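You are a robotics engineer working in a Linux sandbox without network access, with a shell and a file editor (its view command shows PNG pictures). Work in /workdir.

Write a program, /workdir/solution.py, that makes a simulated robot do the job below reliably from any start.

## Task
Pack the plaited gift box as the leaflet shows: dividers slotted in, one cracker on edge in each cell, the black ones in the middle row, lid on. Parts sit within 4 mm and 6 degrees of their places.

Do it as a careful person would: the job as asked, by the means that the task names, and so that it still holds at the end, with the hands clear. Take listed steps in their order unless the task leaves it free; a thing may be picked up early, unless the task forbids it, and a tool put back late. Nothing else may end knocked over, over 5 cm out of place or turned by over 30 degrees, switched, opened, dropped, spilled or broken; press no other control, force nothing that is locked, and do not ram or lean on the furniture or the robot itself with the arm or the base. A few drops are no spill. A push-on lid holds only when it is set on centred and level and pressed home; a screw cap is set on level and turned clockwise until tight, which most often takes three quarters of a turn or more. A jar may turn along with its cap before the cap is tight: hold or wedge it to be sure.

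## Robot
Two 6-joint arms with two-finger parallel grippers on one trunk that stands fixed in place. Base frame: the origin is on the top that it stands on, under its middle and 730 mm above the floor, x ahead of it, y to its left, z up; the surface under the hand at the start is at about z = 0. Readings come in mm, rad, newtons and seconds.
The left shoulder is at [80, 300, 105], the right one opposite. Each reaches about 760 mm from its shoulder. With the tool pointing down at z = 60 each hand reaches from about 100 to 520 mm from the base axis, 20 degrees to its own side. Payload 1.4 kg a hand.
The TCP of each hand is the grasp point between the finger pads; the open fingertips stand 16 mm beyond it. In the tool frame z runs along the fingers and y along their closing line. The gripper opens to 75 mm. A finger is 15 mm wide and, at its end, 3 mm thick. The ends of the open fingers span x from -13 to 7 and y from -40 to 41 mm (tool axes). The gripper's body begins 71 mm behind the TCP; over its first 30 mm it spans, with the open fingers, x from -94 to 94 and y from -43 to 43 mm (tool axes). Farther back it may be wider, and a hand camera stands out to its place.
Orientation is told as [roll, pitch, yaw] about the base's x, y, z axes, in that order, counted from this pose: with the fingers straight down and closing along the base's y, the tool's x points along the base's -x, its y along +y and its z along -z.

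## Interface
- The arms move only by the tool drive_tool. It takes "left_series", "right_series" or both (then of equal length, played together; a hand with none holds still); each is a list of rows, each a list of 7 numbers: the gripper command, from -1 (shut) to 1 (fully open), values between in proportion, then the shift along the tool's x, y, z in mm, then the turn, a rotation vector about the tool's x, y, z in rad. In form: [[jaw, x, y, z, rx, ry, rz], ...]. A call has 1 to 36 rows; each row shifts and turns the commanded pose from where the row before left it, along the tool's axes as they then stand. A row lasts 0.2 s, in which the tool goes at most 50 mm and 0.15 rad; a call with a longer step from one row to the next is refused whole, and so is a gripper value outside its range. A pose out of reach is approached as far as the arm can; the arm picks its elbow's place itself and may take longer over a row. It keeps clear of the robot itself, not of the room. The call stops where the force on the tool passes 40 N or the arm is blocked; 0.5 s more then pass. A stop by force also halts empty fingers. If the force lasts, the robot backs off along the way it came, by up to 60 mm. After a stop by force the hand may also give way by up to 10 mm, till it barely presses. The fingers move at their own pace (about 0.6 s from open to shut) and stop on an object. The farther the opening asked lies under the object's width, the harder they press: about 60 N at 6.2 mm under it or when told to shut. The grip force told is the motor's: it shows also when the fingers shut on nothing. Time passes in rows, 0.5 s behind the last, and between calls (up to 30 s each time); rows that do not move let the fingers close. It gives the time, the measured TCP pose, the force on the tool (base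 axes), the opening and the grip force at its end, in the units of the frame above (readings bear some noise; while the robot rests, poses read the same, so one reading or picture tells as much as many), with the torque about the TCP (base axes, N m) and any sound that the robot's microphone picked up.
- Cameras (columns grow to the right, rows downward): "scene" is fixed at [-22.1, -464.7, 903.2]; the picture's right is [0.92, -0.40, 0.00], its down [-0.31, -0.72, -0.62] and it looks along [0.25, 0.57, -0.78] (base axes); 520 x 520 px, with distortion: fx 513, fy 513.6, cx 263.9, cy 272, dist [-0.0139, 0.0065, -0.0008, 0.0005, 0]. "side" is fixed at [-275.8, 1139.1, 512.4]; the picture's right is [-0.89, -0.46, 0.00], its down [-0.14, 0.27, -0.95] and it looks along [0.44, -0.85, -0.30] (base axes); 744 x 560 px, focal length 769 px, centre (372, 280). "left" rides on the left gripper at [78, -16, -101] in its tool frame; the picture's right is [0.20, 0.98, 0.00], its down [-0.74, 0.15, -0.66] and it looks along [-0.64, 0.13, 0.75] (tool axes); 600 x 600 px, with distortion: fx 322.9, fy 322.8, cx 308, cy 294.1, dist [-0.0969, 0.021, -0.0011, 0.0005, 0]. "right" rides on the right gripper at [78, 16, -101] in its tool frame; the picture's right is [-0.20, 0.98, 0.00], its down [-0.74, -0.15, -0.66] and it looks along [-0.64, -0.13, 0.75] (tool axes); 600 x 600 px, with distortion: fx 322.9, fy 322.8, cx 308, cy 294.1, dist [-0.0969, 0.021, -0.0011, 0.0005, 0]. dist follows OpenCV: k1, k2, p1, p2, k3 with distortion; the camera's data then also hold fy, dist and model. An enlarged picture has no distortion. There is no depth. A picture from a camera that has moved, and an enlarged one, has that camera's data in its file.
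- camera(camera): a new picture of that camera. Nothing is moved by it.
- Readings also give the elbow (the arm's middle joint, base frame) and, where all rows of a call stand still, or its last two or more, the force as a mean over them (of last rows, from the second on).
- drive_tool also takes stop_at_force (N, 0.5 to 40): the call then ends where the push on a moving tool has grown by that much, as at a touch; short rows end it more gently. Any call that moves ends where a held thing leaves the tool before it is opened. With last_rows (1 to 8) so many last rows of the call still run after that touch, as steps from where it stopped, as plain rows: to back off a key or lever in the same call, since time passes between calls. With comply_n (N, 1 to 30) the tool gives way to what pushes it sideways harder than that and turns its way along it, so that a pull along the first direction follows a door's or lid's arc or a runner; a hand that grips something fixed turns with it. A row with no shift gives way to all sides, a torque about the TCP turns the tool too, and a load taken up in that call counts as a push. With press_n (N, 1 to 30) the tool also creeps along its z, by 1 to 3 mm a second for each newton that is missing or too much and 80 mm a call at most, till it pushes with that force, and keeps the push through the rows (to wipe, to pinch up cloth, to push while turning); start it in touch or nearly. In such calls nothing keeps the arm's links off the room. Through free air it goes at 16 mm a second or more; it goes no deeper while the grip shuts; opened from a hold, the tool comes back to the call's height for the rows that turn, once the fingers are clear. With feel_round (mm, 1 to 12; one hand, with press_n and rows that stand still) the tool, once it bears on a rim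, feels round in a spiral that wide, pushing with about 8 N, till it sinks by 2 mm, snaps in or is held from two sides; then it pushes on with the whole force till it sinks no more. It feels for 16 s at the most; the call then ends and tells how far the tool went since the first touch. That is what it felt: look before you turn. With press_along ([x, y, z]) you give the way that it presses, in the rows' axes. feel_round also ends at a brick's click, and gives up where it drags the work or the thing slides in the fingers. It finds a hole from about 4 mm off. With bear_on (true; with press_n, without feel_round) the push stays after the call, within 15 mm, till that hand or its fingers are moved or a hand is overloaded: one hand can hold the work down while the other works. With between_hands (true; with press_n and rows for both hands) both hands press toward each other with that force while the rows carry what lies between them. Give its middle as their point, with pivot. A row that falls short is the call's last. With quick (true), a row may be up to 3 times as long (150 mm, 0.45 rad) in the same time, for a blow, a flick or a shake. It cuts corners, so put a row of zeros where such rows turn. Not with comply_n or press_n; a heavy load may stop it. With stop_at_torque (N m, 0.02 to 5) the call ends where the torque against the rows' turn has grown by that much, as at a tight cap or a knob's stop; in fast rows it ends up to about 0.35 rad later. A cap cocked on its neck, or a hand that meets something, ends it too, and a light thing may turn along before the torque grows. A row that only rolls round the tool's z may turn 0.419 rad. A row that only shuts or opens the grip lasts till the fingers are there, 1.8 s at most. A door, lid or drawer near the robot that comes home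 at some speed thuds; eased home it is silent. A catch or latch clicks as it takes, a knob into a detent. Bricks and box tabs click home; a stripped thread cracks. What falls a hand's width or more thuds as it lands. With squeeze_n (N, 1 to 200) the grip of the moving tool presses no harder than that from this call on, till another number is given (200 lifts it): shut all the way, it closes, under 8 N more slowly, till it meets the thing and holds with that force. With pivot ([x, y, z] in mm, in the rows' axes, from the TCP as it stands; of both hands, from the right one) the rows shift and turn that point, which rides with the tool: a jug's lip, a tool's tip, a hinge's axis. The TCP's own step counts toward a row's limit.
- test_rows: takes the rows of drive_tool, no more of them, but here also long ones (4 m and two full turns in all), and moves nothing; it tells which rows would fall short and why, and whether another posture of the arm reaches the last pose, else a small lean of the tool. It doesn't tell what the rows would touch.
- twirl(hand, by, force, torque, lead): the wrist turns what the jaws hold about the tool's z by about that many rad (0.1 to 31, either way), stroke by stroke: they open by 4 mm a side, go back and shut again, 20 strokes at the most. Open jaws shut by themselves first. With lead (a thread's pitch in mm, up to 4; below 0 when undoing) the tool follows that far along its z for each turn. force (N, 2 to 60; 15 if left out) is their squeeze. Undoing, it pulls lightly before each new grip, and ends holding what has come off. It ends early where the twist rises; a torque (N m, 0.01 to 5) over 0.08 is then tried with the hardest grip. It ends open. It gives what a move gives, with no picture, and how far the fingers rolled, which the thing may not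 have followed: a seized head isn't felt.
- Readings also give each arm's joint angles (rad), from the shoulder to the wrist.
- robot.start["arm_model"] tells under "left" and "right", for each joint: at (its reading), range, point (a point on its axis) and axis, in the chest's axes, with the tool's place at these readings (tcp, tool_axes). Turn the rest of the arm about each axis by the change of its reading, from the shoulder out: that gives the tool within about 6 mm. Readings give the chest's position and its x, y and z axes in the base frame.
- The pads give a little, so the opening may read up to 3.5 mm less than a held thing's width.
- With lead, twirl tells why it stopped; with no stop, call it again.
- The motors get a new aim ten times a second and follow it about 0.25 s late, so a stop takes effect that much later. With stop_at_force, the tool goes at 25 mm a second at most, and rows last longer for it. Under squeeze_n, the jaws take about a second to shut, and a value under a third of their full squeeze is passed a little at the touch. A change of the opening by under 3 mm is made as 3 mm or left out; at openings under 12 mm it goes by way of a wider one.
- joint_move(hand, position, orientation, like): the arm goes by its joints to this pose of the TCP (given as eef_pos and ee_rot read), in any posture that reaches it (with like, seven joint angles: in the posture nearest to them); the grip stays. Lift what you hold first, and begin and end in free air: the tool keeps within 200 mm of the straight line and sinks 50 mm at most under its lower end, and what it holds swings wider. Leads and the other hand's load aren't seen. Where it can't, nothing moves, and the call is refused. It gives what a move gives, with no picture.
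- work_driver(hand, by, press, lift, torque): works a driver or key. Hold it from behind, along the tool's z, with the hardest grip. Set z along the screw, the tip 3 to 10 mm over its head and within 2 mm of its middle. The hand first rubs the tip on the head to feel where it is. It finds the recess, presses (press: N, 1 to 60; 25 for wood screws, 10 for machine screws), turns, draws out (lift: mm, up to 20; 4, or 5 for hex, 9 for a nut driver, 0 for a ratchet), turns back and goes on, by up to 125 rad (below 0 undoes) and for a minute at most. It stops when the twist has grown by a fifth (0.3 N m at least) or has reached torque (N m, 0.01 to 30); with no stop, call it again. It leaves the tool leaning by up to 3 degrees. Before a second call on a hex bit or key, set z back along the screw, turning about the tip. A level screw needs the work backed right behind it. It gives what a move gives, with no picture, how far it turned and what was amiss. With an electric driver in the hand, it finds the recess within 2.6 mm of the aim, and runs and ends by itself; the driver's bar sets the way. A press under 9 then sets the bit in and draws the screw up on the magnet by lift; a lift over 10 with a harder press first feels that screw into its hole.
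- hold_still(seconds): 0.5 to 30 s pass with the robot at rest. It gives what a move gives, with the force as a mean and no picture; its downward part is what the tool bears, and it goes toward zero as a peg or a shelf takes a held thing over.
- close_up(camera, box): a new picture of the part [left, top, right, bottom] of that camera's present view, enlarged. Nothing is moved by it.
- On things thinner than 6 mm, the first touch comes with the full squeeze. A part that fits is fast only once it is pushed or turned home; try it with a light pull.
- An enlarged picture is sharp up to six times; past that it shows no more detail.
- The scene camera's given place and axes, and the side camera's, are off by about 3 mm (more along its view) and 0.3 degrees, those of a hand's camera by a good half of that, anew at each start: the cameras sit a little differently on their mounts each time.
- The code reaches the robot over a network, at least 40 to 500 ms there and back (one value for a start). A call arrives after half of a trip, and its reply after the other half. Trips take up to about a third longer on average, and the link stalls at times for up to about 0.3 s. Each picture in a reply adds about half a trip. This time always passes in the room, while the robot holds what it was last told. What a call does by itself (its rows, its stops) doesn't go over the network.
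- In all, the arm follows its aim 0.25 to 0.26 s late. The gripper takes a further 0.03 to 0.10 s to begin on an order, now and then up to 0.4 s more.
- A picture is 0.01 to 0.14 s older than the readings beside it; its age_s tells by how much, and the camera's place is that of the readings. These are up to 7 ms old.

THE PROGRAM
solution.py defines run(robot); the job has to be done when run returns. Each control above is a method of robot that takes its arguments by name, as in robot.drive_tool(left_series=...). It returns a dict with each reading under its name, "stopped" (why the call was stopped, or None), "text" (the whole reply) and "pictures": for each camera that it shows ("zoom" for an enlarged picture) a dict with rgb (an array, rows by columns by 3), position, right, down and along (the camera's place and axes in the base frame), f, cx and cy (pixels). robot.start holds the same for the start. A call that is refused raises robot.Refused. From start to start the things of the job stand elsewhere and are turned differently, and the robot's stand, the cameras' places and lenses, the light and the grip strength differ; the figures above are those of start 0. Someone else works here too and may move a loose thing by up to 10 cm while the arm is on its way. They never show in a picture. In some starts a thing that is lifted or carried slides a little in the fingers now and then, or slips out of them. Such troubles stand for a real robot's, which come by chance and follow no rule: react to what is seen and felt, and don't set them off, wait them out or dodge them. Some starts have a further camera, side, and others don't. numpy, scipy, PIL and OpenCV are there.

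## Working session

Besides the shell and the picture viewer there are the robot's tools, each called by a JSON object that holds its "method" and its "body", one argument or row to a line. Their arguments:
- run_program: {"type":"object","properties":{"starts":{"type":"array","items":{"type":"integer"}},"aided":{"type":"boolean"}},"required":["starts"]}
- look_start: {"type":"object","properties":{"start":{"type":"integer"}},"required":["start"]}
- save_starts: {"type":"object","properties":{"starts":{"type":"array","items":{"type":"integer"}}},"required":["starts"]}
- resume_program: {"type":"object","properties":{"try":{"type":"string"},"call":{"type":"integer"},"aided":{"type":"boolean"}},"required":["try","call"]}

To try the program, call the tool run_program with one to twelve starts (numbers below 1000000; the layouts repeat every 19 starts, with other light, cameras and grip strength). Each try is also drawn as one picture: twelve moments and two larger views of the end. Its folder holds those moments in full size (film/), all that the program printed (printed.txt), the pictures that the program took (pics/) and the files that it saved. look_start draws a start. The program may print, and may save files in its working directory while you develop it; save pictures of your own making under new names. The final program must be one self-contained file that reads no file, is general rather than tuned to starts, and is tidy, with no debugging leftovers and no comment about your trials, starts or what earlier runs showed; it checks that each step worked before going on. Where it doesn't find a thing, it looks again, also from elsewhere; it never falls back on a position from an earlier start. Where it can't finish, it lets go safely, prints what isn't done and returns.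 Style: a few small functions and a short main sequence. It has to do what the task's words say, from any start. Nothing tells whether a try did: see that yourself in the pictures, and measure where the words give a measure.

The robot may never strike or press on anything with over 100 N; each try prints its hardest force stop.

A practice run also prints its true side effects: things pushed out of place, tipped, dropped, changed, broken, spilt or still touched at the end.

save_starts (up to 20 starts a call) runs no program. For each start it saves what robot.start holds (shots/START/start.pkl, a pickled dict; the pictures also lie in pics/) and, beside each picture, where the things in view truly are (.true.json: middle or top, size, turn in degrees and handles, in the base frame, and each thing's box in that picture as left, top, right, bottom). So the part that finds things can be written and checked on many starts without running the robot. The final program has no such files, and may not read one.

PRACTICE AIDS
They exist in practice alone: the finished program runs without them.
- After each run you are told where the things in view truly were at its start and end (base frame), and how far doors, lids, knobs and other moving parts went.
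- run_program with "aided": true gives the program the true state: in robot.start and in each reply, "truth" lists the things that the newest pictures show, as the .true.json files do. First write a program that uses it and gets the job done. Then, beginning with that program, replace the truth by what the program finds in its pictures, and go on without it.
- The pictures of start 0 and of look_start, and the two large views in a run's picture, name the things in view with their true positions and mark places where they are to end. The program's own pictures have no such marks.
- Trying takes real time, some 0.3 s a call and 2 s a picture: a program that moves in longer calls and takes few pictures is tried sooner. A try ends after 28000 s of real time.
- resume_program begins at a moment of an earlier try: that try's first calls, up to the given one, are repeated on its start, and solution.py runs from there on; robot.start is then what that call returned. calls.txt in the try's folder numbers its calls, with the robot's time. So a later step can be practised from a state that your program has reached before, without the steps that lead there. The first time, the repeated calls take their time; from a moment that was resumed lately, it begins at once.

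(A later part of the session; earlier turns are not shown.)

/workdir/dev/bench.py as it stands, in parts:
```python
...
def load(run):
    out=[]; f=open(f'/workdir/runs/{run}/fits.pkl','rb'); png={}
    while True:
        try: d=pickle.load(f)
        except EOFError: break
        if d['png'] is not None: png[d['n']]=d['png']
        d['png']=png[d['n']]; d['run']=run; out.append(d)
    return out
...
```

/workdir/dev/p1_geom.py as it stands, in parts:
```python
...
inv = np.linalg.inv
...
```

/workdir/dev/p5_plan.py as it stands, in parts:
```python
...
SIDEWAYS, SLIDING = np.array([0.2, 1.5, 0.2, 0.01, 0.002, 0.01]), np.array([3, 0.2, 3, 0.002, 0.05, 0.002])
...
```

View /workdir/pics/a.png

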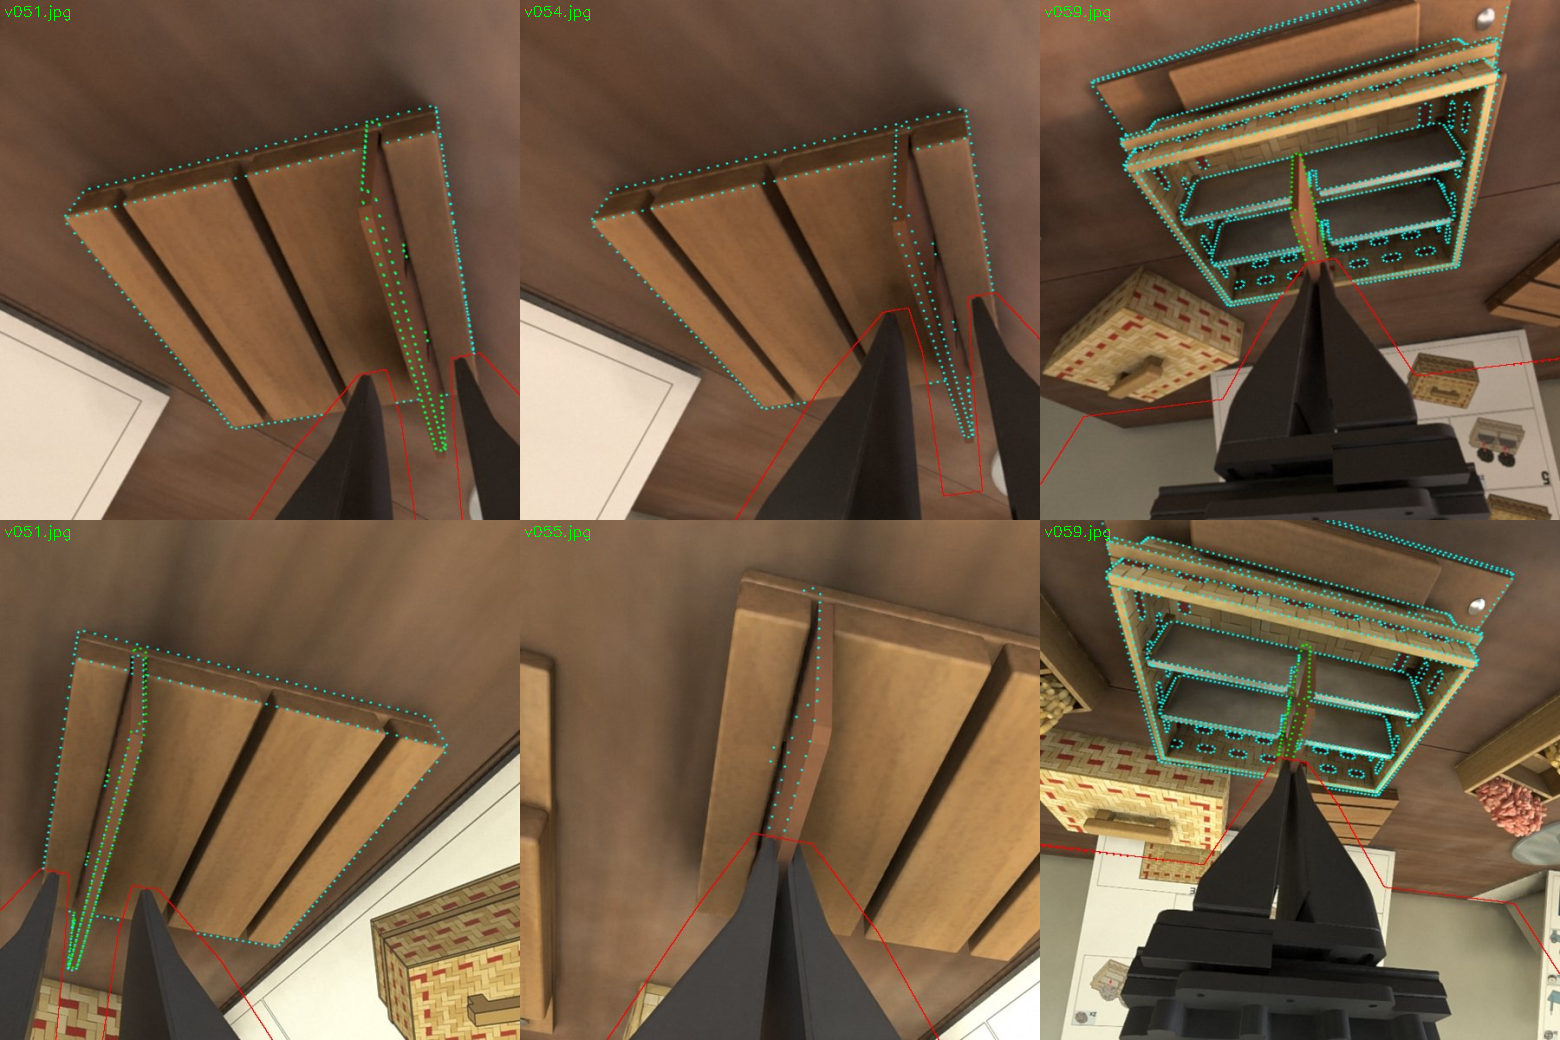

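```bash
cd /workdir && cat dev/bench.py | head -50; python3 - <<'EOF'
import pickle,cv2,numpy as np
ims=[]
for s in (0,2,6,16):
    st=pickle.load(open(f'shots/{s}/start.pkl','rb'))
    for side in ('left','right'):
        p=st['pictures'][side]
        ims.append(cv2.resize(p['rgb'][260:520,80:540,::-1],None,fx=1.7,fy=1.7))
print({k:v for k,v in p.items() if k!='rgb'})
cv2.imwrite('pics/a.png',np.vstack([np.hstack(ims[i:i+2]) for i in (0,2)]))
EOF
```

```text
import pickle,sys,time,os
def lib(*files):
    g={}
    exec(''.join(open('/workdir/dev/'+f).read() for f in files),g); return g
G=lib('p1_geom.py','p2_models.py','p3_vision.py','p4_arm.py','p5_plan.py'); globals().update({k:v for k,v in G.items() if not k.startswith('__')})
np.set_printoptions(precision=2,suppress=True,linewidth=180)
def shape(n): return CRACKER[n[1:]] if n[0]=='C' and n[1:] in CRACKER else G[n]
def load(run):
    out=[]; f=open(f'/workdir/runs/{run}/fits.pkl','rb'); png={}
    while True:
        try: d=pickle.load(f)
        except EOFError: break
        if d['png'] is not None: png[d['n']]=d['png']
        d['png']=png[d['n']]; d['run']=run; out.append(d)
    return out
def mkview(d):
    rgb=cv2.imdecode(d['png'],1); P=d['pose']; K=d['lens']
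    v=View(dict(rgb=rgb,position=P[:3,3],right=P[:3,0],down=P[:3,1],along=P[:3,2],f=K[0,0],fy=K[1,1],cx=K[0,2]+.5,cy=K[1,2]+.5)); v.rgb=rgb
    v.clear=np.unpackbits(d['clear'])[:v.clear.size].reshape(v.clear.shape); return v
def things(L,M=np.eye(4)): return [Thing(n,shape(s),M@p) for n,s,p in L]
def draw(v,group,others=(),im=None,col=(255,255,0)):
    im=v.rgb[:,:,::-1].copy() if im is None else im
    for u in visible_edges(v,group,others)[1]: cv2.circle(im,(int(u[0]*16),int(u[1]*16)),12,col,-1,cv2.LINE_AA,4)
    return im
def save(*ims,cols=None,name='a'):
    H=max(i.shape[0] for i in ims); W=max(i.shape[1] for i in ims); cols=cols or len(ims)
    ims=[np.pad(i,((0,H-i.shape[0]),(0,W-i.shape[1]),(0,0))) for i in ims]
    while len(ims)%cols: ims.append(ims[0]*0)
    cv2.imwrite(f'/workdir/pics/{name}.png',np.vstack([np.hstack(ims[i:i+cols]) for i in range(0,len(ims),cols)]))
def perr(a,b):
    D=inv(b)@a; return np.r_[D[:3,3],np.degrees(turn_of(D))]
{'position': array([ 321.6, -280. ,  228.6]), 'right': array([ 0.1993,  0.9799, -0.0022]), 'down': array([ 0.7632, -0.1538,  0.6274]), 'along': array([ 0.6145, -0.1267, -0.7786]), 'f': 322.9, 'cx': 308.0, 'cy': 294.1, 'fy': 322.8, 'dist': array([-0.0969,  0.021 , -0.0011,  0.0005,  0.    ]), 'model': 'radial', 'age_s': 0.03}
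```

View /workdir/pics/a.png

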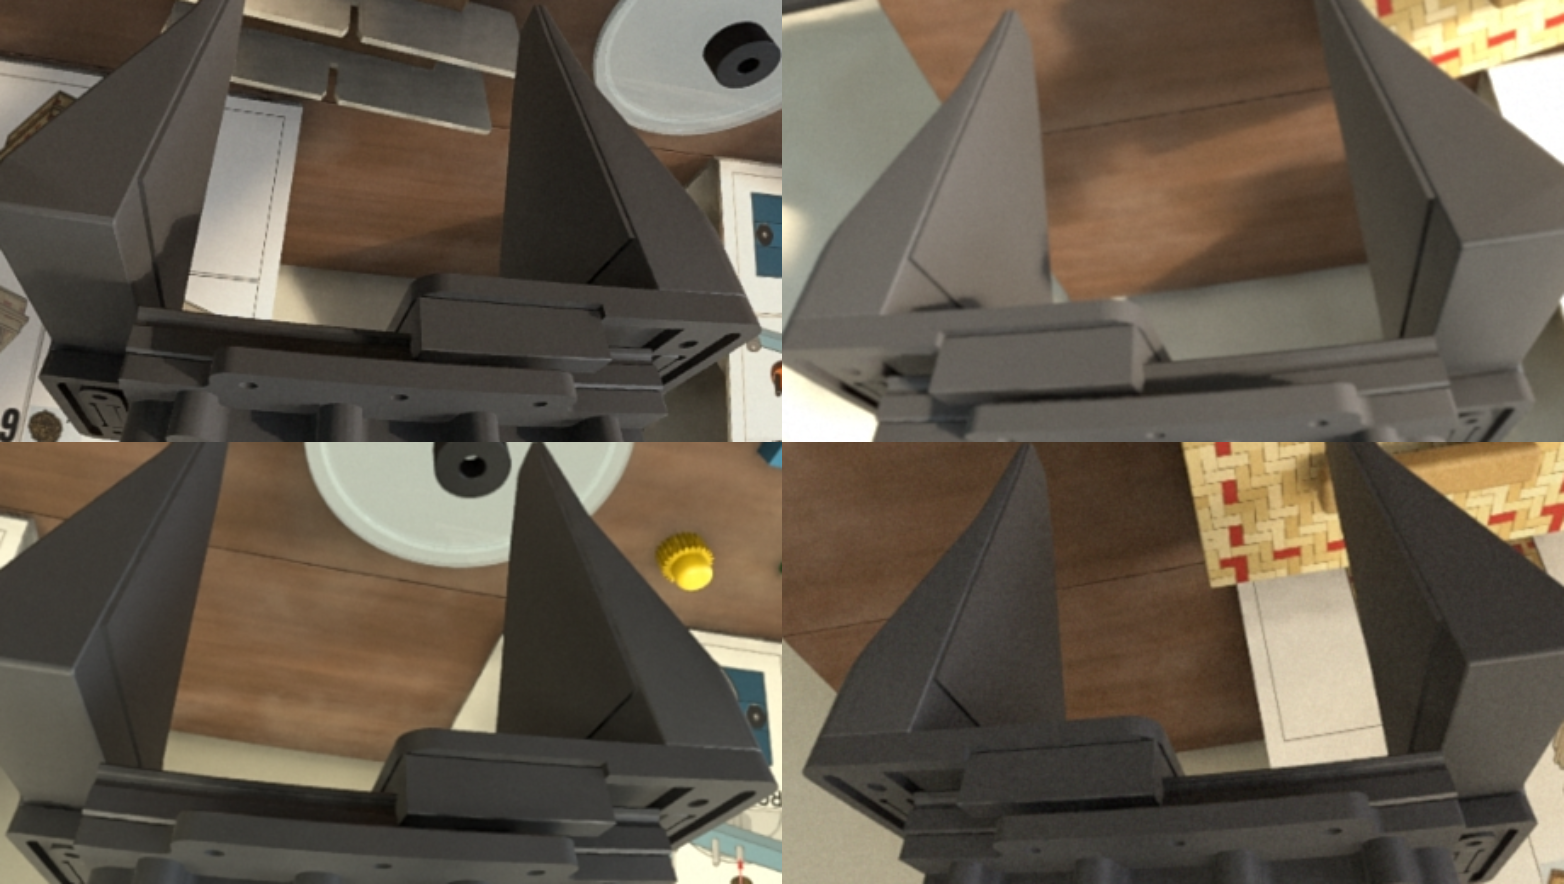

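```bash
cd /workdir && cat > dev/b4.py <<'EOF'
from bench import *
for s in (0,2,6,16):
  for r in ('009','010','018'):
    D=load(f'{r}_start{s}'); out=[]; last=None
    for d in D:
        if np.allclose(d['spread'],SLIDING):
            P=d['group'][0][2]; t=(inv(P)@d['pivot'])[:3,3]; c=(inv(P)@d['pose'])[:3,3]
            key=(d['group'][0][0],round(t[1],1))
            if key!=last: out.append('%s %.1f'%(key[0][:3],t[1]*np.sign(c[0]))); last=key
    print(s,r,out)
EOF
cd dev && python3 b4.py
```

```text
0 009 ['lon 2.1', 'lon 1.1']
0 010 ['lon 2.0', 'lon 1.8', 'sho 2.1', 'bla -2.2']
0 018 ['lon 2.0', 'lon 1.7']
2 009 ['lon -0.3']
2 010 ['lon -0.3', 'lon -0.4']
2 018 ['lon -0.3', 'lon -0.4', 'sho -3.8']
6 009 ['lon -1.5', 'sho -1.1', 'bla 1.0', 'bla -0.9', 'yel 0.4', 'yel 0.3', 'pin -0.7', 'pin 0.9']
6 010 ['lon -1.6', 'lon -1.4', 'sho -1.1', 'bla 0.1']
6 018 ['lon -1.5', 'lon -1.4', 'sho -0.7']
16 009 ['lon -1.5']
16 010 ['lon -1.2', 'lon -0.7', 'sho 0.2', 'bla -0.4', 'bla -0.6']
16 018 ['lon -1.2']
```

```bash
cd /workdir/dev; ls; cat build.sh; cat p1_geom.py p2_models.py
```

```text
b1.py
b2.py
b3.py
b4.py
bench.py
build.sh
c4.pkl
c5.pkl
dbg.py
ex1.py
ex2.py
ex3.py
ex4.py
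exp1.py
fit0.py
fit1.py
kin.py
layouts.py
models0.py
mont.py
mv0.py
o0
o1
p1_geom.py
p2_models.py
p3_vision.py
p4_arm.py
p5_plan.py
p6_job.py
ref006.pkl
sv.py
t1.py
t2.py
t3.py
t4.py
t5.py
t6.py
t7.py
t8.py
t9.py
vt.py
#!/bin/bash
cd /workdir/dev
if [ "$1" = clean ]; then cat p1_geom.py p2_models.py p3_vision.py p4_arm.py p5_plan.py p6_job.py | grep -v '^ *note(\|^ *scene_shot(' > ../solution.py
else cat p1_geom.py p2_models.py p3_vision.py p4_arm.py p5_plan.py dbg.py p6_job.py > ../solution.py; fi
python3 -m py_compile ../solution.py; wc -l ../solution.py
"""Packs the plaited gift box: long dividers, short divider, black, yellow and pink crackers, lid.

Every thing has a small model of coloured convex parts. The scene camera finds the things; the hand
camera fits the same models before each grip and while a part is lowered, because the arm's own
readings are too rough for the slots. Lengths are in mm, angles in rad, poses are 4 x 4 matrices.
"""
import collections
import itertools

import cv2
import numpy as np
from scipy.ndimage import gaussian_filter1d
from scipy.spatial import ConvexHull
from scipy.spatial.transform import Rotation

inv = np.linalg.inv
norm = np.linalg.norm


class Trouble(Exception):
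    """A step did not work out."""


# ---------------------------------------------------------------- poses

def frame(shift=(0, 0, 0), turn=(0, 0, 0)):
    pose = np.eye(4)
    pose[:3, :3] = cv2.Rodrigues(np.array(turn, float))[0]
    pose[:3, 3] = shift
    return pose


def upright(shift, yaw):
    return frame(shift, (0, 0, yaw))


def above(pose, height):
    return frame((0, 0, height)) @ pose


def turn_of(pose):
    return Rotation.from_matrix(pose[:3, :3]).as_rotvec()


def yaw_of(pose):
    return np.arctan2(pose[1, 0], pose[0, 0])


def levelled(pose, height=0.0):
    return upright((*pose[:2, 3], height), yaw_of(pose))


def mapped(pose, points):
    return np.asarray(points, float) @ pose[:3, :3].T + pose[:3, 3]


def gap(pose, other, points):
    """How far these points of a thing at pose lie from those at the other pose, at most."""
    return norm(mapped(pose, points) - mapped(other, points), axis=1).max()


HALF_TURN = upright((0, 0, 0), np.pi)
DOWN = frame(turn=(0, np.pi, 0))


# ---------------------------------------------------------------- models of the things

# Colours are log(red / green), log(green / blue) and a quarter of log(green).
COLOUR = {name: np.array(value) for name, value in dict(
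    table=(0.25, 0.22, 1.12), straw=(0.14, 0.42, 1.28), red=(0.85, 0.20, 1.02), cream=(0.05, 0.11, 1.30),
    brown=(0.42, 0.45, 1.18), oak=(0.30, 0.36, 1.13), black=(0.35, 0.03, 0.95), yellow=(0.15, 0.55, 1.30),
    pink=(0.50, 0.12, 1.25)).items()}


class Shape:
    """Convex parts with their colours, and points along their edges and round their red tiles."""

    def __init__(self, parts, tiles=()):
        self.corners = np.vstack([corners for corners, _ in parts])
        self.parts, edges = [], []
        for corners, colour in parts:
            hull = ConvexHull(corners)
            planes = hull.equations.round(5) + 0.0
            self.parts.append((np.unique(planes, axis=0).astype(np.float32), COLOUR[colour]))
            edges += [(*corners[np.intersect1d(hull.simplices[i], hull.simplices[j])], np.zeros(3))
                      for i, row in enumerate(hull.neighbors) for j in row
                      if j > i and planes[i, :3] @ planes[j, :3] < 0.99]
        edges += [(tile[i - 1], tile[i], (tile[i - 2] - tile[i - 1]) / 2) for tile in tiles for i in range(4)]
        marks = []
        for a, b, inward in edges:
            count = max(1, int(norm(b - a) / 3))
            marks += [(a + (b - a) * (i + 0.5) / count, (b - a) / norm(b - a), inward) for i in range(count)]
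        self.points, self.tangents, self.inward = np.array(marks).transpose(1, 0, 2)


class Thing:
    """A thing at its present pose. Its holder is what it stands in, or the thing itself."""

    def __init__(self, name, shape, pose):
        self.name, self.shape, self.pose, self.holder = name, shape, pose, self

    def corners(self):
        return mapped(self.pose, self.shape.corners)


def cuboid(x, y, z):
    return np.array(list(itertools.product(x, y, z)), float)


def slab(a, b, z):
    return cuboid((-a, a), (-b, b), z)


def walls(a, b, thick, z):
    return [wall for s in (-1, 1) for wall in (cuboid((-a, a), (s * b, s * (b - thick)), z),
                                               cuboid((s * a, s * (a - thick)), (-b, b), z))]


def plate(outline, half=1.5):
    return np.array([(x, y, z) for x, z in outline for y in (-half, half)], float)


def painted(colour, solids):
    return [(solid, colour) for solid in solids]


def red_tiles(corner, across, up, columns, rows, phase=1):
    """The whole red tiles of a twill panel: the third strip from each side; on walls only the level ones."""
    spans = [(i, j, 2, 1) for j in (2, rows - 3) for i in range(columns - 1) if (i - j) % 4 == phase]
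    if rows > 8:
        spans = [span for span in spans if 2 < span[0] < columns - 4]
        spans += [(i, j, 1, 2) for i in (2, columns - 3) for j in range(3, rows - 4) if (i - j + 1) % 4 == phase]
    steps = np.array([np.divide(across, columns), np.divide(up, rows)])
    return [corner + np.array([(i, j), (i + w, j), (i + w, j + h), (i, j + h)]) @ steps for i, j, w, h in spans]


def wall_tiles(a, b, thick, z, columns, inside=False):
    """Red tiles on the outer or the inner faces of four walls."""
    x, y, up = (thick - a, thick - b, z[1] - z[0]) if inside else (a, b, z[1] - z[0])
    return [tile for s in (-1, 1) for tile in
            red_tiles((-a * s, -y * s, z[0]), (2 * a * s, 0, 0), (0, 0, up), columns[0], 8)
            + red_tiles((-x * s, (b - thick) * s, z[0]), (0, 2 * (thick - b) * s, 0), (0, 0, up), columns[1], 8)]


FLOOR, LEDGE, RIM, RADIUS = 9.5, 40.5, 58.0, 33.5
BOX = Shape(painted('straw', walls(83, 55, 4, (6, RIM)) + walls(88, 60, 5, (LEDGE - 5, LEDGE))
                    + [slab(82, 54, (6, FLOOR))]) + painted('oak', [slab(104.5, 78, (0, 6))]),
            red_tiles((-83, -55, FLOOR), (166, 0, 0), (0, 110, 0), 28, 18, phase=3)
            + wall_tiles(83, 55, 4, (6, RIM), (28, 17)) + wall_tiles(83, 55, 4, (6, RIM), (28, 17), inside=True))
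LID = Shape(painted('straw', [slab(87, 59, (0, 46.5)), slab(38.5, 8, (59, 71))]
                    + [cuboid((22 * s, 34 * s), (-6, 6), (46.5, 59)) for s in (-1, 1)]),
            red_tiles((-87, -59, 46.5), (174, 0, 0), (0, 118, 0), 29, 20) + wall_tiles(87, 59, 3, (0, 44.5), (29, 19)))
LONG = Shape(painted('cream', [plate([(2, 0), (75, 0), (78, 3), (78, 41), (75, 44), (5, 44), (2, 40)]) * (s, 1, 1)
                               for s in (-1, 1)] + [slab(2, 1.5, (0, 22))]))
SHORT = Shape(painted('brown', [plate([(-50, 22), (50, 22), (50, 41), (47, 44), (-47, 44), (-50, 41)]),
                                slab(15.5, 1.5, (0, 22))]
                      + [plate([(19.5, 0), (47, 0), (50, 3), (50, 22), (19.5, 22)]) * (s, 1, 1) for s in (-1, 1)]))
BLOCK = Shape(painted('oak', [slab(50, 55, (0, 17))]))
STAND = Shape(painted('straw', walls(40, 71.5, 3.5, (0, 34)) + [slab(39, 70, (0, 5))]
                      + [slab(39, 1.5, (0, 34)) + (0, y, 0) for y in (-42, -14, 14, 42)]))
CIRCLE = [(32 * np.cos(a), 32 * np.sin(a)) for a in np.arange(0.5, 12) * np.pi / 6]
CRACKER = {colour: Shape([(plate(CIRCLE, 10.5), colour)]) for colour in ('black', 'yellow', 'pink')}



# What is sought on the table: how many of it, and the ways in which it may be filled.
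SOUGHT = {
    'block': (1, [[('block', BLOCK, 0, 0), ('short', SHORT, -38, 5), ('long', LONG, 0, 5), ('long', LONG, 38, 5)]]),
    'stand': (2, [[('stand', STAND, 0, 0)] + [(colour, CRACKER[colour], y, 5 + RADIUS) for colour, y in zip(CRACKER, places)]
                  for places in ((-56, 0, 56), (0, 56, -56), (-56, 56, 0))]),
    'box': (1, [[('box', BOX, 0, 0)]]),
    'lid': (1, [[('lid', LID, 0, 0)]])}

# The leaflet's steps: a part's name and its place in the box, whose y points away from the robot.
STEPS = ([('long', frame((0, y, FLOOR))) for y in (17.5, -17.5)] + [('short', upright((0, 0, FLOOR), np.pi / 2))]
         + [(colour, frame((x, y, FLOOR + RADIUS))) for colour, y in (('black', 0), ('yellow', 35), ('pink', -35))
            for x in (-40.25, 40.25)] + [('lid', frame((0, 0, LEDGE)))])

# How a part is handled: where the fingertips go (x, z), their greatest tilt, its width, the opening beyond its width
# to let go, and the height over its place at which it begins to enter.
Handling = collections.namedtuple('Handling', 'tips tilt width slack entry')
HANDLING = {'long': Handling((-8, 27), 0.5, 3, 10, 49), 'short': Handling((0, 33), 0.35, 3, 10, 46),
            'lid': Handling((-5, 55), 0.6, 16, 14, 18), **dict.fromkeys(CRACKER, Handling((0, 16), 0.6, 23, 4, 47))}
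```

```bash
cd /workdir/dev; cat p3_vision.py p4_arm.py
```

```text
# ---------------------------------------------------------------- seeing

def camera_pose(picture):
    pose = frame(picture['position'])
    pose[:3, :3] = Rotation.from_matrix(np.c_[picture['right'], picture['down'], picture['along']]).as_matrix()
    return pose


class View:
    """A picture in the colours of COLOUR, its camera, and a mask of what the robot hides."""

    def __init__(self, picture):
        self.pose = camera_pose(picture)
        self.lens = np.array([[picture['f'], 0, picture['cx'] - 0.5],
                              [0, picture.get('fy', picture['f']), picture['cy'] - 0.5], [0, 0, 1]])
        logs = np.log(cv2.GaussianBlur(picture['rgb'].astype(np.float32), (0, 0), 0.7) + 6)
        self.colours = logs @ np.float32([[1, 0, 0], [-1, 1, 0.25], [0, -1, 0]])
        self.clear = np.ones(logs.shape[:2], np.uint8)

    def pixels(self, points):
        seen = (points - self.pose[:3, 3]) @ (self.pose[:3, :3] @ self.lens.T)
        return seen[..., :2] / np.maximum(seen[..., 2:], 1.0)

    def rays(self, pixels):
        return np.c_[pixels, np.ones(len(pixels))] @ inv(self.lens).T @ self.pose[:3, :3].T

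    def hide(self, solids):
        for corners in solids:
            cv2.fillConvexPoly(self.clear, cv2.convexHull(self.pixels(corners).clip(-9e3, 9e3).astype(np.int32)), 0)

    def shows(self, pixels):
        return pick(self.clear, pixels, cv2.INTER_NEAREST, cv2.BORDER_CONSTANT) > 0


def pick(image, pixels, blend=cv2.INTER_LINEAR, border=cv2.BORDER_REPLICATE):
    grid = pixels.astype(np.float32).reshape(len(pixels), -1, 2)
    return cv2.remap(image, grid, None, blend, borderMode=border).reshape(pixels.shape[:-1] + image.shape[2:])


def cast(view, things, pixels):
    """Depth and colour that the models give at these pixels."""
    rays = view.rays(pixels)
    depth = np.full(len(rays), np.inf, np.float32)
    colour = np.tile(COLOUR['table'], (len(rays), 1))
    for thing in things:
        axes = thing.pose[:3, :3]
        eye, local = (view.pose[:3, 3] - thing.pose[:3, 3]) @ axes, (rays @ axes).T.astype(np.float32)
        for planes, paint in thing.shape.parts:
            slope = planes[:, :3] @ local + np.float32(1e-9)
            cross = -(planes[:, :3] @ eye + planes[:, 3]).astype(np.float32)[:, None] / slope
            entries = np.where(slope < 0, cross, 0)
            entry = entries.max(0)
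            hit = np.flatnonzero((entry > 0) & (entry < np.where(slope > 0, cross, np.inf).min(0)) & (entry < depth))
            depth[hit], colour[hit] = entry[hit], paint
            colour[hit, 2] += 0.1 * (planes[entries[:, hit].argmax(0), :3] @ axes[2] - 1)
    return depth, colour


def visible_edges(view, group, others):
    """Edge points of the group that should show: place, pixel, tangent, normal and the colour step across."""
    points = np.vstack([mapped(thing.pose, thing.shape.points) for thing in group])
    tangents = np.vstack([thing.shape.tangents @ thing.pose[:3, :3].T for thing in group])
    inward = np.vstack([thing.shape.inward @ thing.pose[:3, :3].T for thing in group])
    pixels, things = view.pixels(points), [*group, *others]
    keep = view.shows(pixels)
    keep[keep] = cast(view, things, pixels[keep])[0] > (points[keep] - view.pose[:3, 3]) @ view.pose[:3, 2] - 1
    points, pixels, inward = points[keep], pixels[keep], inward[keep]
    along = view.pixels(points + tangents[keep]) - pixels
    normal = along[:, ::-1] * (1, -1) / (norm(along, axis=1, keepdims=True) + 1e-9)
    step = cast(view, things, pixels + 1.2 * normal)[1] - cast(view, things, pixels - 1.2 * normal)[1]
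    side = ((view.pixels(points + inward) - pixels) * normal).sum(1, keepdims=True)
    step = np.where(inward.any(1, keepdims=True), np.sign(side) * (abs(side) > 1) * (COLOUR['red'] - COLOUR['straw']), step)
    keep = norm(step, axis=1) > 0.05
    return points[keep], pixels[keep], along[keep], normal[keep], step[keep]


def edge_profiles(view, pixels, along, normal, step, reach):
    """Across each edge point: offsets, the size of the expected colour step there, and how like it that is."""
    offsets = np.arange(-reach - 1, reach + 1.1, 0.5)
    line = pixels[:, None] + normal[:, None] * offsets[:, None]
    colours = sum(pick(view.colours, line + shift * along[:, None]) for shift in (-0.7, 0, 0.7)) / 3
    change, size = colours[:, 4:] - colours[:, :-4], norm(step, axis=1, keepdims=True)
    strength = np.einsum('nkc,nc->nk', change, step / size).clip(0)
    likeness = np.tanh(2 * strength / np.maximum(size, 0.15)) * strength ** 2 / ((change ** 2).sum(2) + 1e-5)
    return offsets[2:-2], strength, likeness * view.shows(line[:, 2:-2])


def search_edges(offsets, likeness, gain, done, blurs):
    """The best of many small pose changes, each drawn toward the edges near it."""
    rows, squares = np.arange(len(gain)), np.einsum('ni,nj->nij', gain, gain).reshape(-1, 36)
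    trials = np.random.default_rng(0).normal(size=(2000, 6)) * 0.8
    for blur, count in zip(blurs, (50, 20, 8)):
        mass = gaussian_filter1d(likeness, 2 * blur, axis=1, mode='constant') + 1e-6
        middle = gaussian_filter1d(likeness * offsets, 2 * blur, axis=1, mode='constant') / mass
        for _ in range(12):
            index = np.rint((trials @ gain.T - offsets[0]) * 2).astype(int).clip(0, len(offsets) - 1)
            index = index[np.argsort(-mass[rows, index].sum(1))[:count]]
            weight, hold = mass[rows, index] / mass[rows, index].mean(1, keepdims=True), 4 * blur ** 2
            trials = np.linalg.solve((weight @ squares).reshape(-1, 6, 6) + hold * np.eye(6),
                                     ((weight * middle[rows, index]) @ gain - hold * done)[..., None])[..., 0]
    return trials[0]


def settle_edges(offsets, strength, likeness, gain, done):
    """The pose change that lays the edge points on the nearest peaks, by robust least squares."""
    before, here, after = strength[:, :-2], strength[:, 1:-1], strength[:, 2:]
    peak = (here >= after) & (here > before)
    places = offsets[1:-1] + 0.25 * peak * (after - before) / np.maximum(2 * here - after - before, 1e-6)
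    change, rows = np.zeros(6), np.arange(len(gain))
    for width in np.repeat(np.geomspace(offsets[-1] / 2, 0.7, 4), 3):
        weights = (likeness[:, 1:-1] * peak / (1 + ((places - (gain @ change)[:, None]) / width) ** 2)) ** 2
        best = weights.argmax(1)
        weighted = gain * weights[rows, best, None]
        change = np.linalg.solve(weighted.T @ gain + np.eye(6), places[rows, best] @ weighted - done)
    return change


def moved(group, motion):
    return [Thing(thing.name, thing.shape, motion @ thing.pose) for thing in group]


def fit(view, group, others, pivot, spread, tries=1, blur=1.5):
    """Lays the group's edges on the picture. Returns the motion that does so and a score from 0 to 1.

    spread is how far the group may be off, as shifts and turns along the axes of pivot.
    """
    def motion(amount):
        return pivot @ frame(*(amount * spread).reshape(2, 3)) @ inv(pivot)

    def refine(done):
        for stage in range(4):
            now = motion(done)
            points, pixels, along, normal, step = visible_edges(view, moved(group, now), others)
            if len(points) < 12:
                return 0.0, done
            gain = np.array([((view.pixels(mapped(motion(done + nudge) @ inv(now), points)) - pixels) * normal).sum(1)
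                             for nudge in 0.01 * np.eye(6)]).T / 0.01
            reach = round(np.clip(2.5 * np.percentile(norm(gain, axis=1), 80), 6, 90) if stage == 0 else blur * (5 - stage))
            offsets, strength, likeness = edge_profiles(view, pixels, along, normal, step, reach)
            weight = np.minimum(norm(step, axis=1, keepdims=True) / 0.25, 1)
            likeness = likeness * weight
            change = (search_edges(offsets, likeness, gain, done, blur * np.array([3.3, 2, 1])) if stage == 0
                      else settle_edges(offsets, strength, likeness, gain, done))
            done = done + change
        return (likeness * (abs(offsets - (gain @ change)[:, None]) <= blur / 2)).max(1).sum() / weight.sum(), done

    starts = np.random.default_rng(1).normal(size=(tries, 6)) * 0.7 * np.sign(np.arange(tries))[:, None]
    score, done = max(map(refine, starts), key=lambda result: result[0] - 0.001 * result[1] @ result[1])
    return motion(done), score


def resemblance(view, soft, group, others=(), shifts=np.zeros((1, 3))):
    """For each shift of the group, how like its colours the softened picture is there, from -1 to 1."""
    outline = view.pixels(np.vstack([thing.corners() for thing in group]))
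    middle, half = (outline.max(0) + outline.min(0)) / 2, np.ptp(outline, axis=0) * 0.55
    pixels = middle + half * ((np.arange(220)[:, None] * (0.7549, 0.5698) + 0.5) % 1 * 2 - 1)
    rays, eye = view.rays(pixels), view.pose[:3, 3]
    depth, colour = cast(view, [*group, *others], pixels)
    points = eye + rays * np.minimum(depth, eye[2] / np.maximum(-rays[:, 2], 0.1))[:, None]
    spots = view.pixels(points + shifts[:, None])
    shown = view.shows(spots)[..., None].astype(np.float32)
    seen, model = (shown * (values - (shown * values).sum(1, keepdims=True) / (shown.sum(1, keepdims=True) + 1e-3))
                   for values in (pick(soft, spots), colour.astype(np.float32)))
    return 2 * (seen * model).sum((1, 2)) / ((seen ** 2 + model ** 2 + 0.05 * (1 - shown)).sum((1, 2)) + 1e-3)


def scan(view, group, centres, others=()):
    """Seeks an upright group within 100 mm of the centres. Returns its likeliest places as (score, group)."""
    distance = norm(np.mean(centres, axis=0) - view.pose[:3, 3])
    soft = cv2.GaussianBlur(view.colours, (0, 0), 3.5 * view.lens[0, 0] / distance)
    shifts, guesses, tried, found = cuboid(np.arange(-96, 97, 12), np.arange(-96, 97, 12), [0]), [], [], []
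    for centre, yaw in itertools.product(centres, np.arange(24) * np.pi / 12):
        pose = upright(centre, yaw)
        scores = resemblance(view, soft, moved(group, pose @ inv(group[0].pose)), shifts=shifts)
        guesses.append((scores.max(), frame(shifts[scores.argmax()]) @ pose))
    for _, pose in sorted(guesses, key=lambda guess: -guess[0]):
        if len(tried) < 16 and all(norm((pose - other)[:2] * (60, 60, 0, 1)) > 35 for other in tried):
            tried.append(pose)
            guess = moved(group, pose @ inv(group[0].pose))
            motion, score = fit(view, guess, others, pose, np.array([8, 8, 1, 0.004, 0.004, 0.14]), tries=2)
            guess = moved(guess, levelled(motion @ pose) @ inv(pose))
            found.append((score + resemblance(view, soft, guess, others)[0] / 4, guess))
    return found


# ---------------------------------------------------------------- arms

JOINT_RANGE = np.array([(-2.5, -1.53, 0.3, -1.53, 0.04, -2.05), (2.5, 2.05, 3.05, 1.53, 3.10, 2.05)])
UPPER_ARM, FOREARM, ELBOW_BEND, WRIST, TOOL_REACH = 264.0, 252.3, 1.811, 74.0, np.array([-44, 0, -166.3])
FINGER = np.array([(4, 0, 17), (-14, 0, 17), (4, 4, 17), (-14, 4, 17), (11, 0, -20), (11, 13, -20),
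                   (-90, 0, -60), (-90, 26, -60), (11, 0, -66), (11, 26, -66)], float)
PALM = cuboid((-100, 16), (-62, 62), (-130, -60))
HAND_POINTS = np.vstack([cuboid((-95, 12), (-45, 0, 45), (-65, -110)), cuboid((45, 90), [0], [-105]), [(0, 0, 0)]])
FINGERTIPS = cuboid((-14, 4), (-20, 20), [16])
POSTS = np.array([(60, 300), (60, -300), (0, 0)])
TRAVEL_HEIGHT = 95
FOLDED, STRETCHED = (-0.4, 2.0, 0.4, np.pi / 2, 0), (0.7, 1.0, 0.3, np.pi / 2, 0)


class Arm:
    """One arm. Its poses are true ones: the readings plus the error that its camera last measured."""

    def __init__(self, robot, side):
        self.robot, self.side, self.base = robot, side, np.array([60, 300 if side == 'left' else -300, 105.0])
        self.read(robot.start)
        self.mount = inv(self.reading) @ camera_pose(robot.start['pictures'][side])
        self.error, self.jaw, self.parked = np.eye(4), 1.0, False

    def read(self, reply):
        turn = Rotation.from_euler('xyz', reply[self.side + '_ee_rot']).as_rotvec()
        self.reading = frame(reply[self.side + '_eef_pos'], turn) @ DOWN
        self.opening, self.squeeze = reply[self.side + '_opening'], reply[self.side + '_grasp_force']
        note(self, reply=reply)

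    def corrected(self, pose, error):
        return frame(pose[:3, 3]) @ error @ frame(-pose[:3, 3]) @ pose

    def pose(self):
        return self.corrected(self.reading, self.error)

    def to_reading(self, pose):
        return self.corrected(pose, frame(-self.error[:3, 3], -turn_of(self.error)))

    def correct(self, motion):
        """Takes note that the hand truly is at motion @ pose."""
        true, read = motion @ self.pose(), self.reading
        self.error = frame(true[:3, 3] - read[:3, 3], turn_of(true @ inv(read)))

    def holds(self, width):
        return -4 < self.opening - width < 5 and self.opening > 0.8

    def links(self, q):
        """Poses of the shoulder, elbow, wrist and tool at these joint angles."""
        shoulder = upright(self.base, q[0]) @ frame((20, 0, 0), (0, q[1], 0))
        elbow = shoulder @ frame((0, 0, UPPER_ARM), (0, q[2] - ELBOW_BEND, 0))
        wrist = elbow @ frame((FOREARM, 0, 0), (0, q[3] + ELBOW_BEND - np.pi, 0))
        roll = wrist @ frame((0, 0, -WRIST), (q[4] - np.pi / 2, 0, 0)) @ upright((0, 0, 0), q[5])
        return shoulder, elbow, wrist, roll @ frame(TOOL_REACH) @ DOWN

    def joints(self, reading):
        """Joint angles for a reading; beyond its reach the elbow comes out straight, outside its range."""
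        centre = mapped(reading, TOOL_REACH) - self.base
        swivel = np.arctan2(centre[1], centre[0])
        axes = upright((0, 0, 0), -swivel) @ reading @ DOWN
        pitch = np.arctan2(axes[0, 2], axes[2, 2])
        out, up = norm(centre[:2]) - 20 + WRIST * np.sin(pitch), centre[2] + WRIST * np.cos(pitch)
        span = np.hypot(out, up)
        a, b = (np.arccos(np.clip((p * p + span * span - r * r) / (2 * p * span), -1, 1))
                for p, r in ((UPPER_ARM, FOREARM), (FOREARM, UPPER_ARM)))
        shoulder, elbow = np.arctan2(out, up) - a, a + b + ELBOW_BEND - np.pi / 2
        return np.array([swivel, shoulder, elbow, pitch + np.pi - shoulder - elbow,
                         np.arccos(np.clip(axes[1, 2], -1, 1)), np.arctan2(axes[1, 0], axes[1, 1])])

    def margin(self, pose):
        """How far the joints stay from their ends at this pose, and the hand from the shoulders and the mast."""
        q = self.joints(self.to_reading(pose))
        distance = norm(mapped(pose, HAND_POINTS)[:, None, :2] - POSTS, axis=2).min()
        return min((q - JOINT_RANGE[0]).min(), (JOINT_RANGE[1] - q).min(), (distance - 50) / 150)

    def aloft(self, pose, load):
        """The pose with its load at travel height, leant outward as far as the wrist needs for that."""
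        x, y = pose[:2, 3] - self.base[:2]
        poses = [self.corrected(pose, frame(turn=np.array([y, -x, 0]) * lean / np.hypot(x, y))) for lean in np.arange(0, 0.8, 0.05)]
        poses = [above(leant, max(0, TRAVEL_HEIGHT - mapped(leant, load)[:, 2].min())) for leant in poses]
        return max(poses, key=lambda high: min(self.margin(high), 0.06))

    def hand_solids(self):
        finger = FINGER + (0, self.opening / 2, 0)
        return [mapped(self.pose(), solid + grown) for solid in (finger, finger * (1, -1, 1), PALM)
                for grown in ((0, -2, 2), (0, 2, 2))]

    def arm_solids(self):
        spots = [self.base - (0, 0, 70)] + [link[:3, 3] for link in self.links(self.joints(self.reading))]
        spots[-1] = mapped(self.reading, (-44, 0, -90))
        cube = slab(36, 36, (-36, 36))
        return [np.vstack([a + cube, b + cube]) for a, b in zip(spots, spots[1:])] + self.hand_solids()

    def drive(self, rows, **options):
        """Plays rows of shifts and turns; tells whether they ran through."""
        rows = [[self.jaw, *map(float, row)] for row in rows]
        for first in range(0, len(rows), 36):
            reply = self.robot.drive_tool(**{self.side + '_series': rows[first:first + 36]}, **options)
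            self.read(reply)
            if reply['stopped']:
                return False
        return True

    def follow(self, readings, stride, **options):
        rows, last = [], self.reading
        for reading in readings:
            change, last = inv(last) @ reading, reading
            shift, turn = change[:3, 3], turn_of(change)
            count = int(max(norm(shift) / stride, norm(turn) / 0.13)) + 1
            rows += [np.r_[shift @ frame(turn=turn * i / count)[:3, :3], turn] / count for i in range(count)]
        return self.drive(rows, **options)

    def line(self, pose, stride=12, **options):
        return self.follow([self.to_reading(pose)], stride, **options)

    def press(self, force, seconds, **options):
        """Creeps straight down till the hand bears on something with this force."""
        return self.drive(np.zeros((round(5 * seconds), 6)), press_n=force, press_along=list(-self.pose()[2, :3]), **options)

    def arc(self, *postures):
        """Readings along the way through these postures, with all joints turning evenly."""
        return [self.links(start + (end - start) * share)[-1] for start, end in zip(postures, postures[1:])
                for share in np.linspace(0, 1, int(abs(end - start).max() / 0.09) + 2)[1:]]

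    def travel(self, pose, load=FINGERTIPS):
        """Goes up and, clear of all things, to a place over this pose."""
        high = self.to_reading(self.aloft(self.pose(), load))
        start, end = self.joints(high), self.joints(self.to_reading(self.aloft(pose, load)))
        stops = [np.r_[start[0], FOLDED], np.r_[end[0], FOLDED]] if self.parked else []
        self.parked = False
        return self.follow([high, *self.arc(start, *stops, end)], 40)

    def park(self, swivel=1.4, posture=FOLDED):
        """Folds the arm and turns it outward."""
        high = self.reading if self.parked else self.to_reading(self.aloft(self.pose(), FINGERTIPS))
        start, swivel = self.joints(high), swivel * np.sign(self.base[1])
        self.follow([high, *self.arc(start, np.r_[start[0], FOLDED], np.r_[swivel, FOLDED], np.r_[swivel, posture])], 45)
        self.parked = True

    def set_jaws(self, width):
        self.jaw = float(np.clip(width / 37.5 - 1, -1, 1))
        self.drive(np.zeros((1, 6)))

    def pinch(self, width):
        """Shuts lightly on a brittle thing: the fingers go by whole millimetres, and each adds about 5 N."""
        for depth in (0.35, 0.85, 1.35):
            self.set_jaws(width + 4)
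            self.set_jaws(self.opening - np.ceil(self.opening - width + depth) + 0.35)
            if self.squeeze > 1.2:
                return

    def look(self, points=None):
        """A view from the hand camera, enlarged round the given points."""
        box = (0, 0, 600, 600)
        if points is not None:
            lens = self.robot.start['pictures'][self.side]
            seen = mapped(inv(self.pose() @ self.mount), points)
            pixels = (seen[:, :2] / np.maximum(seen[:, 2:], 1) * lens['f'] + (lens['cx'], lens['cy'])).clip(0, 600)
            half = np.clip(np.ptp(pixels, axis=0).max() / 2 + 20, 100, 300)
            middle = ((pixels.min(0) + pixels.max(0)) / 2).clip(half, 600 - half)
            box = (*(middle - half), *(middle + half))
        view = View(self.robot.close_up(camera=self.side, box=[int(edge) for edge in box])['pictures']['zoom'])
        self.reading = view.pose @ inv(self.mount)
        view.pose = self.pose() @ self.mount
        view.hide(self.hand_solids())
        return view
```

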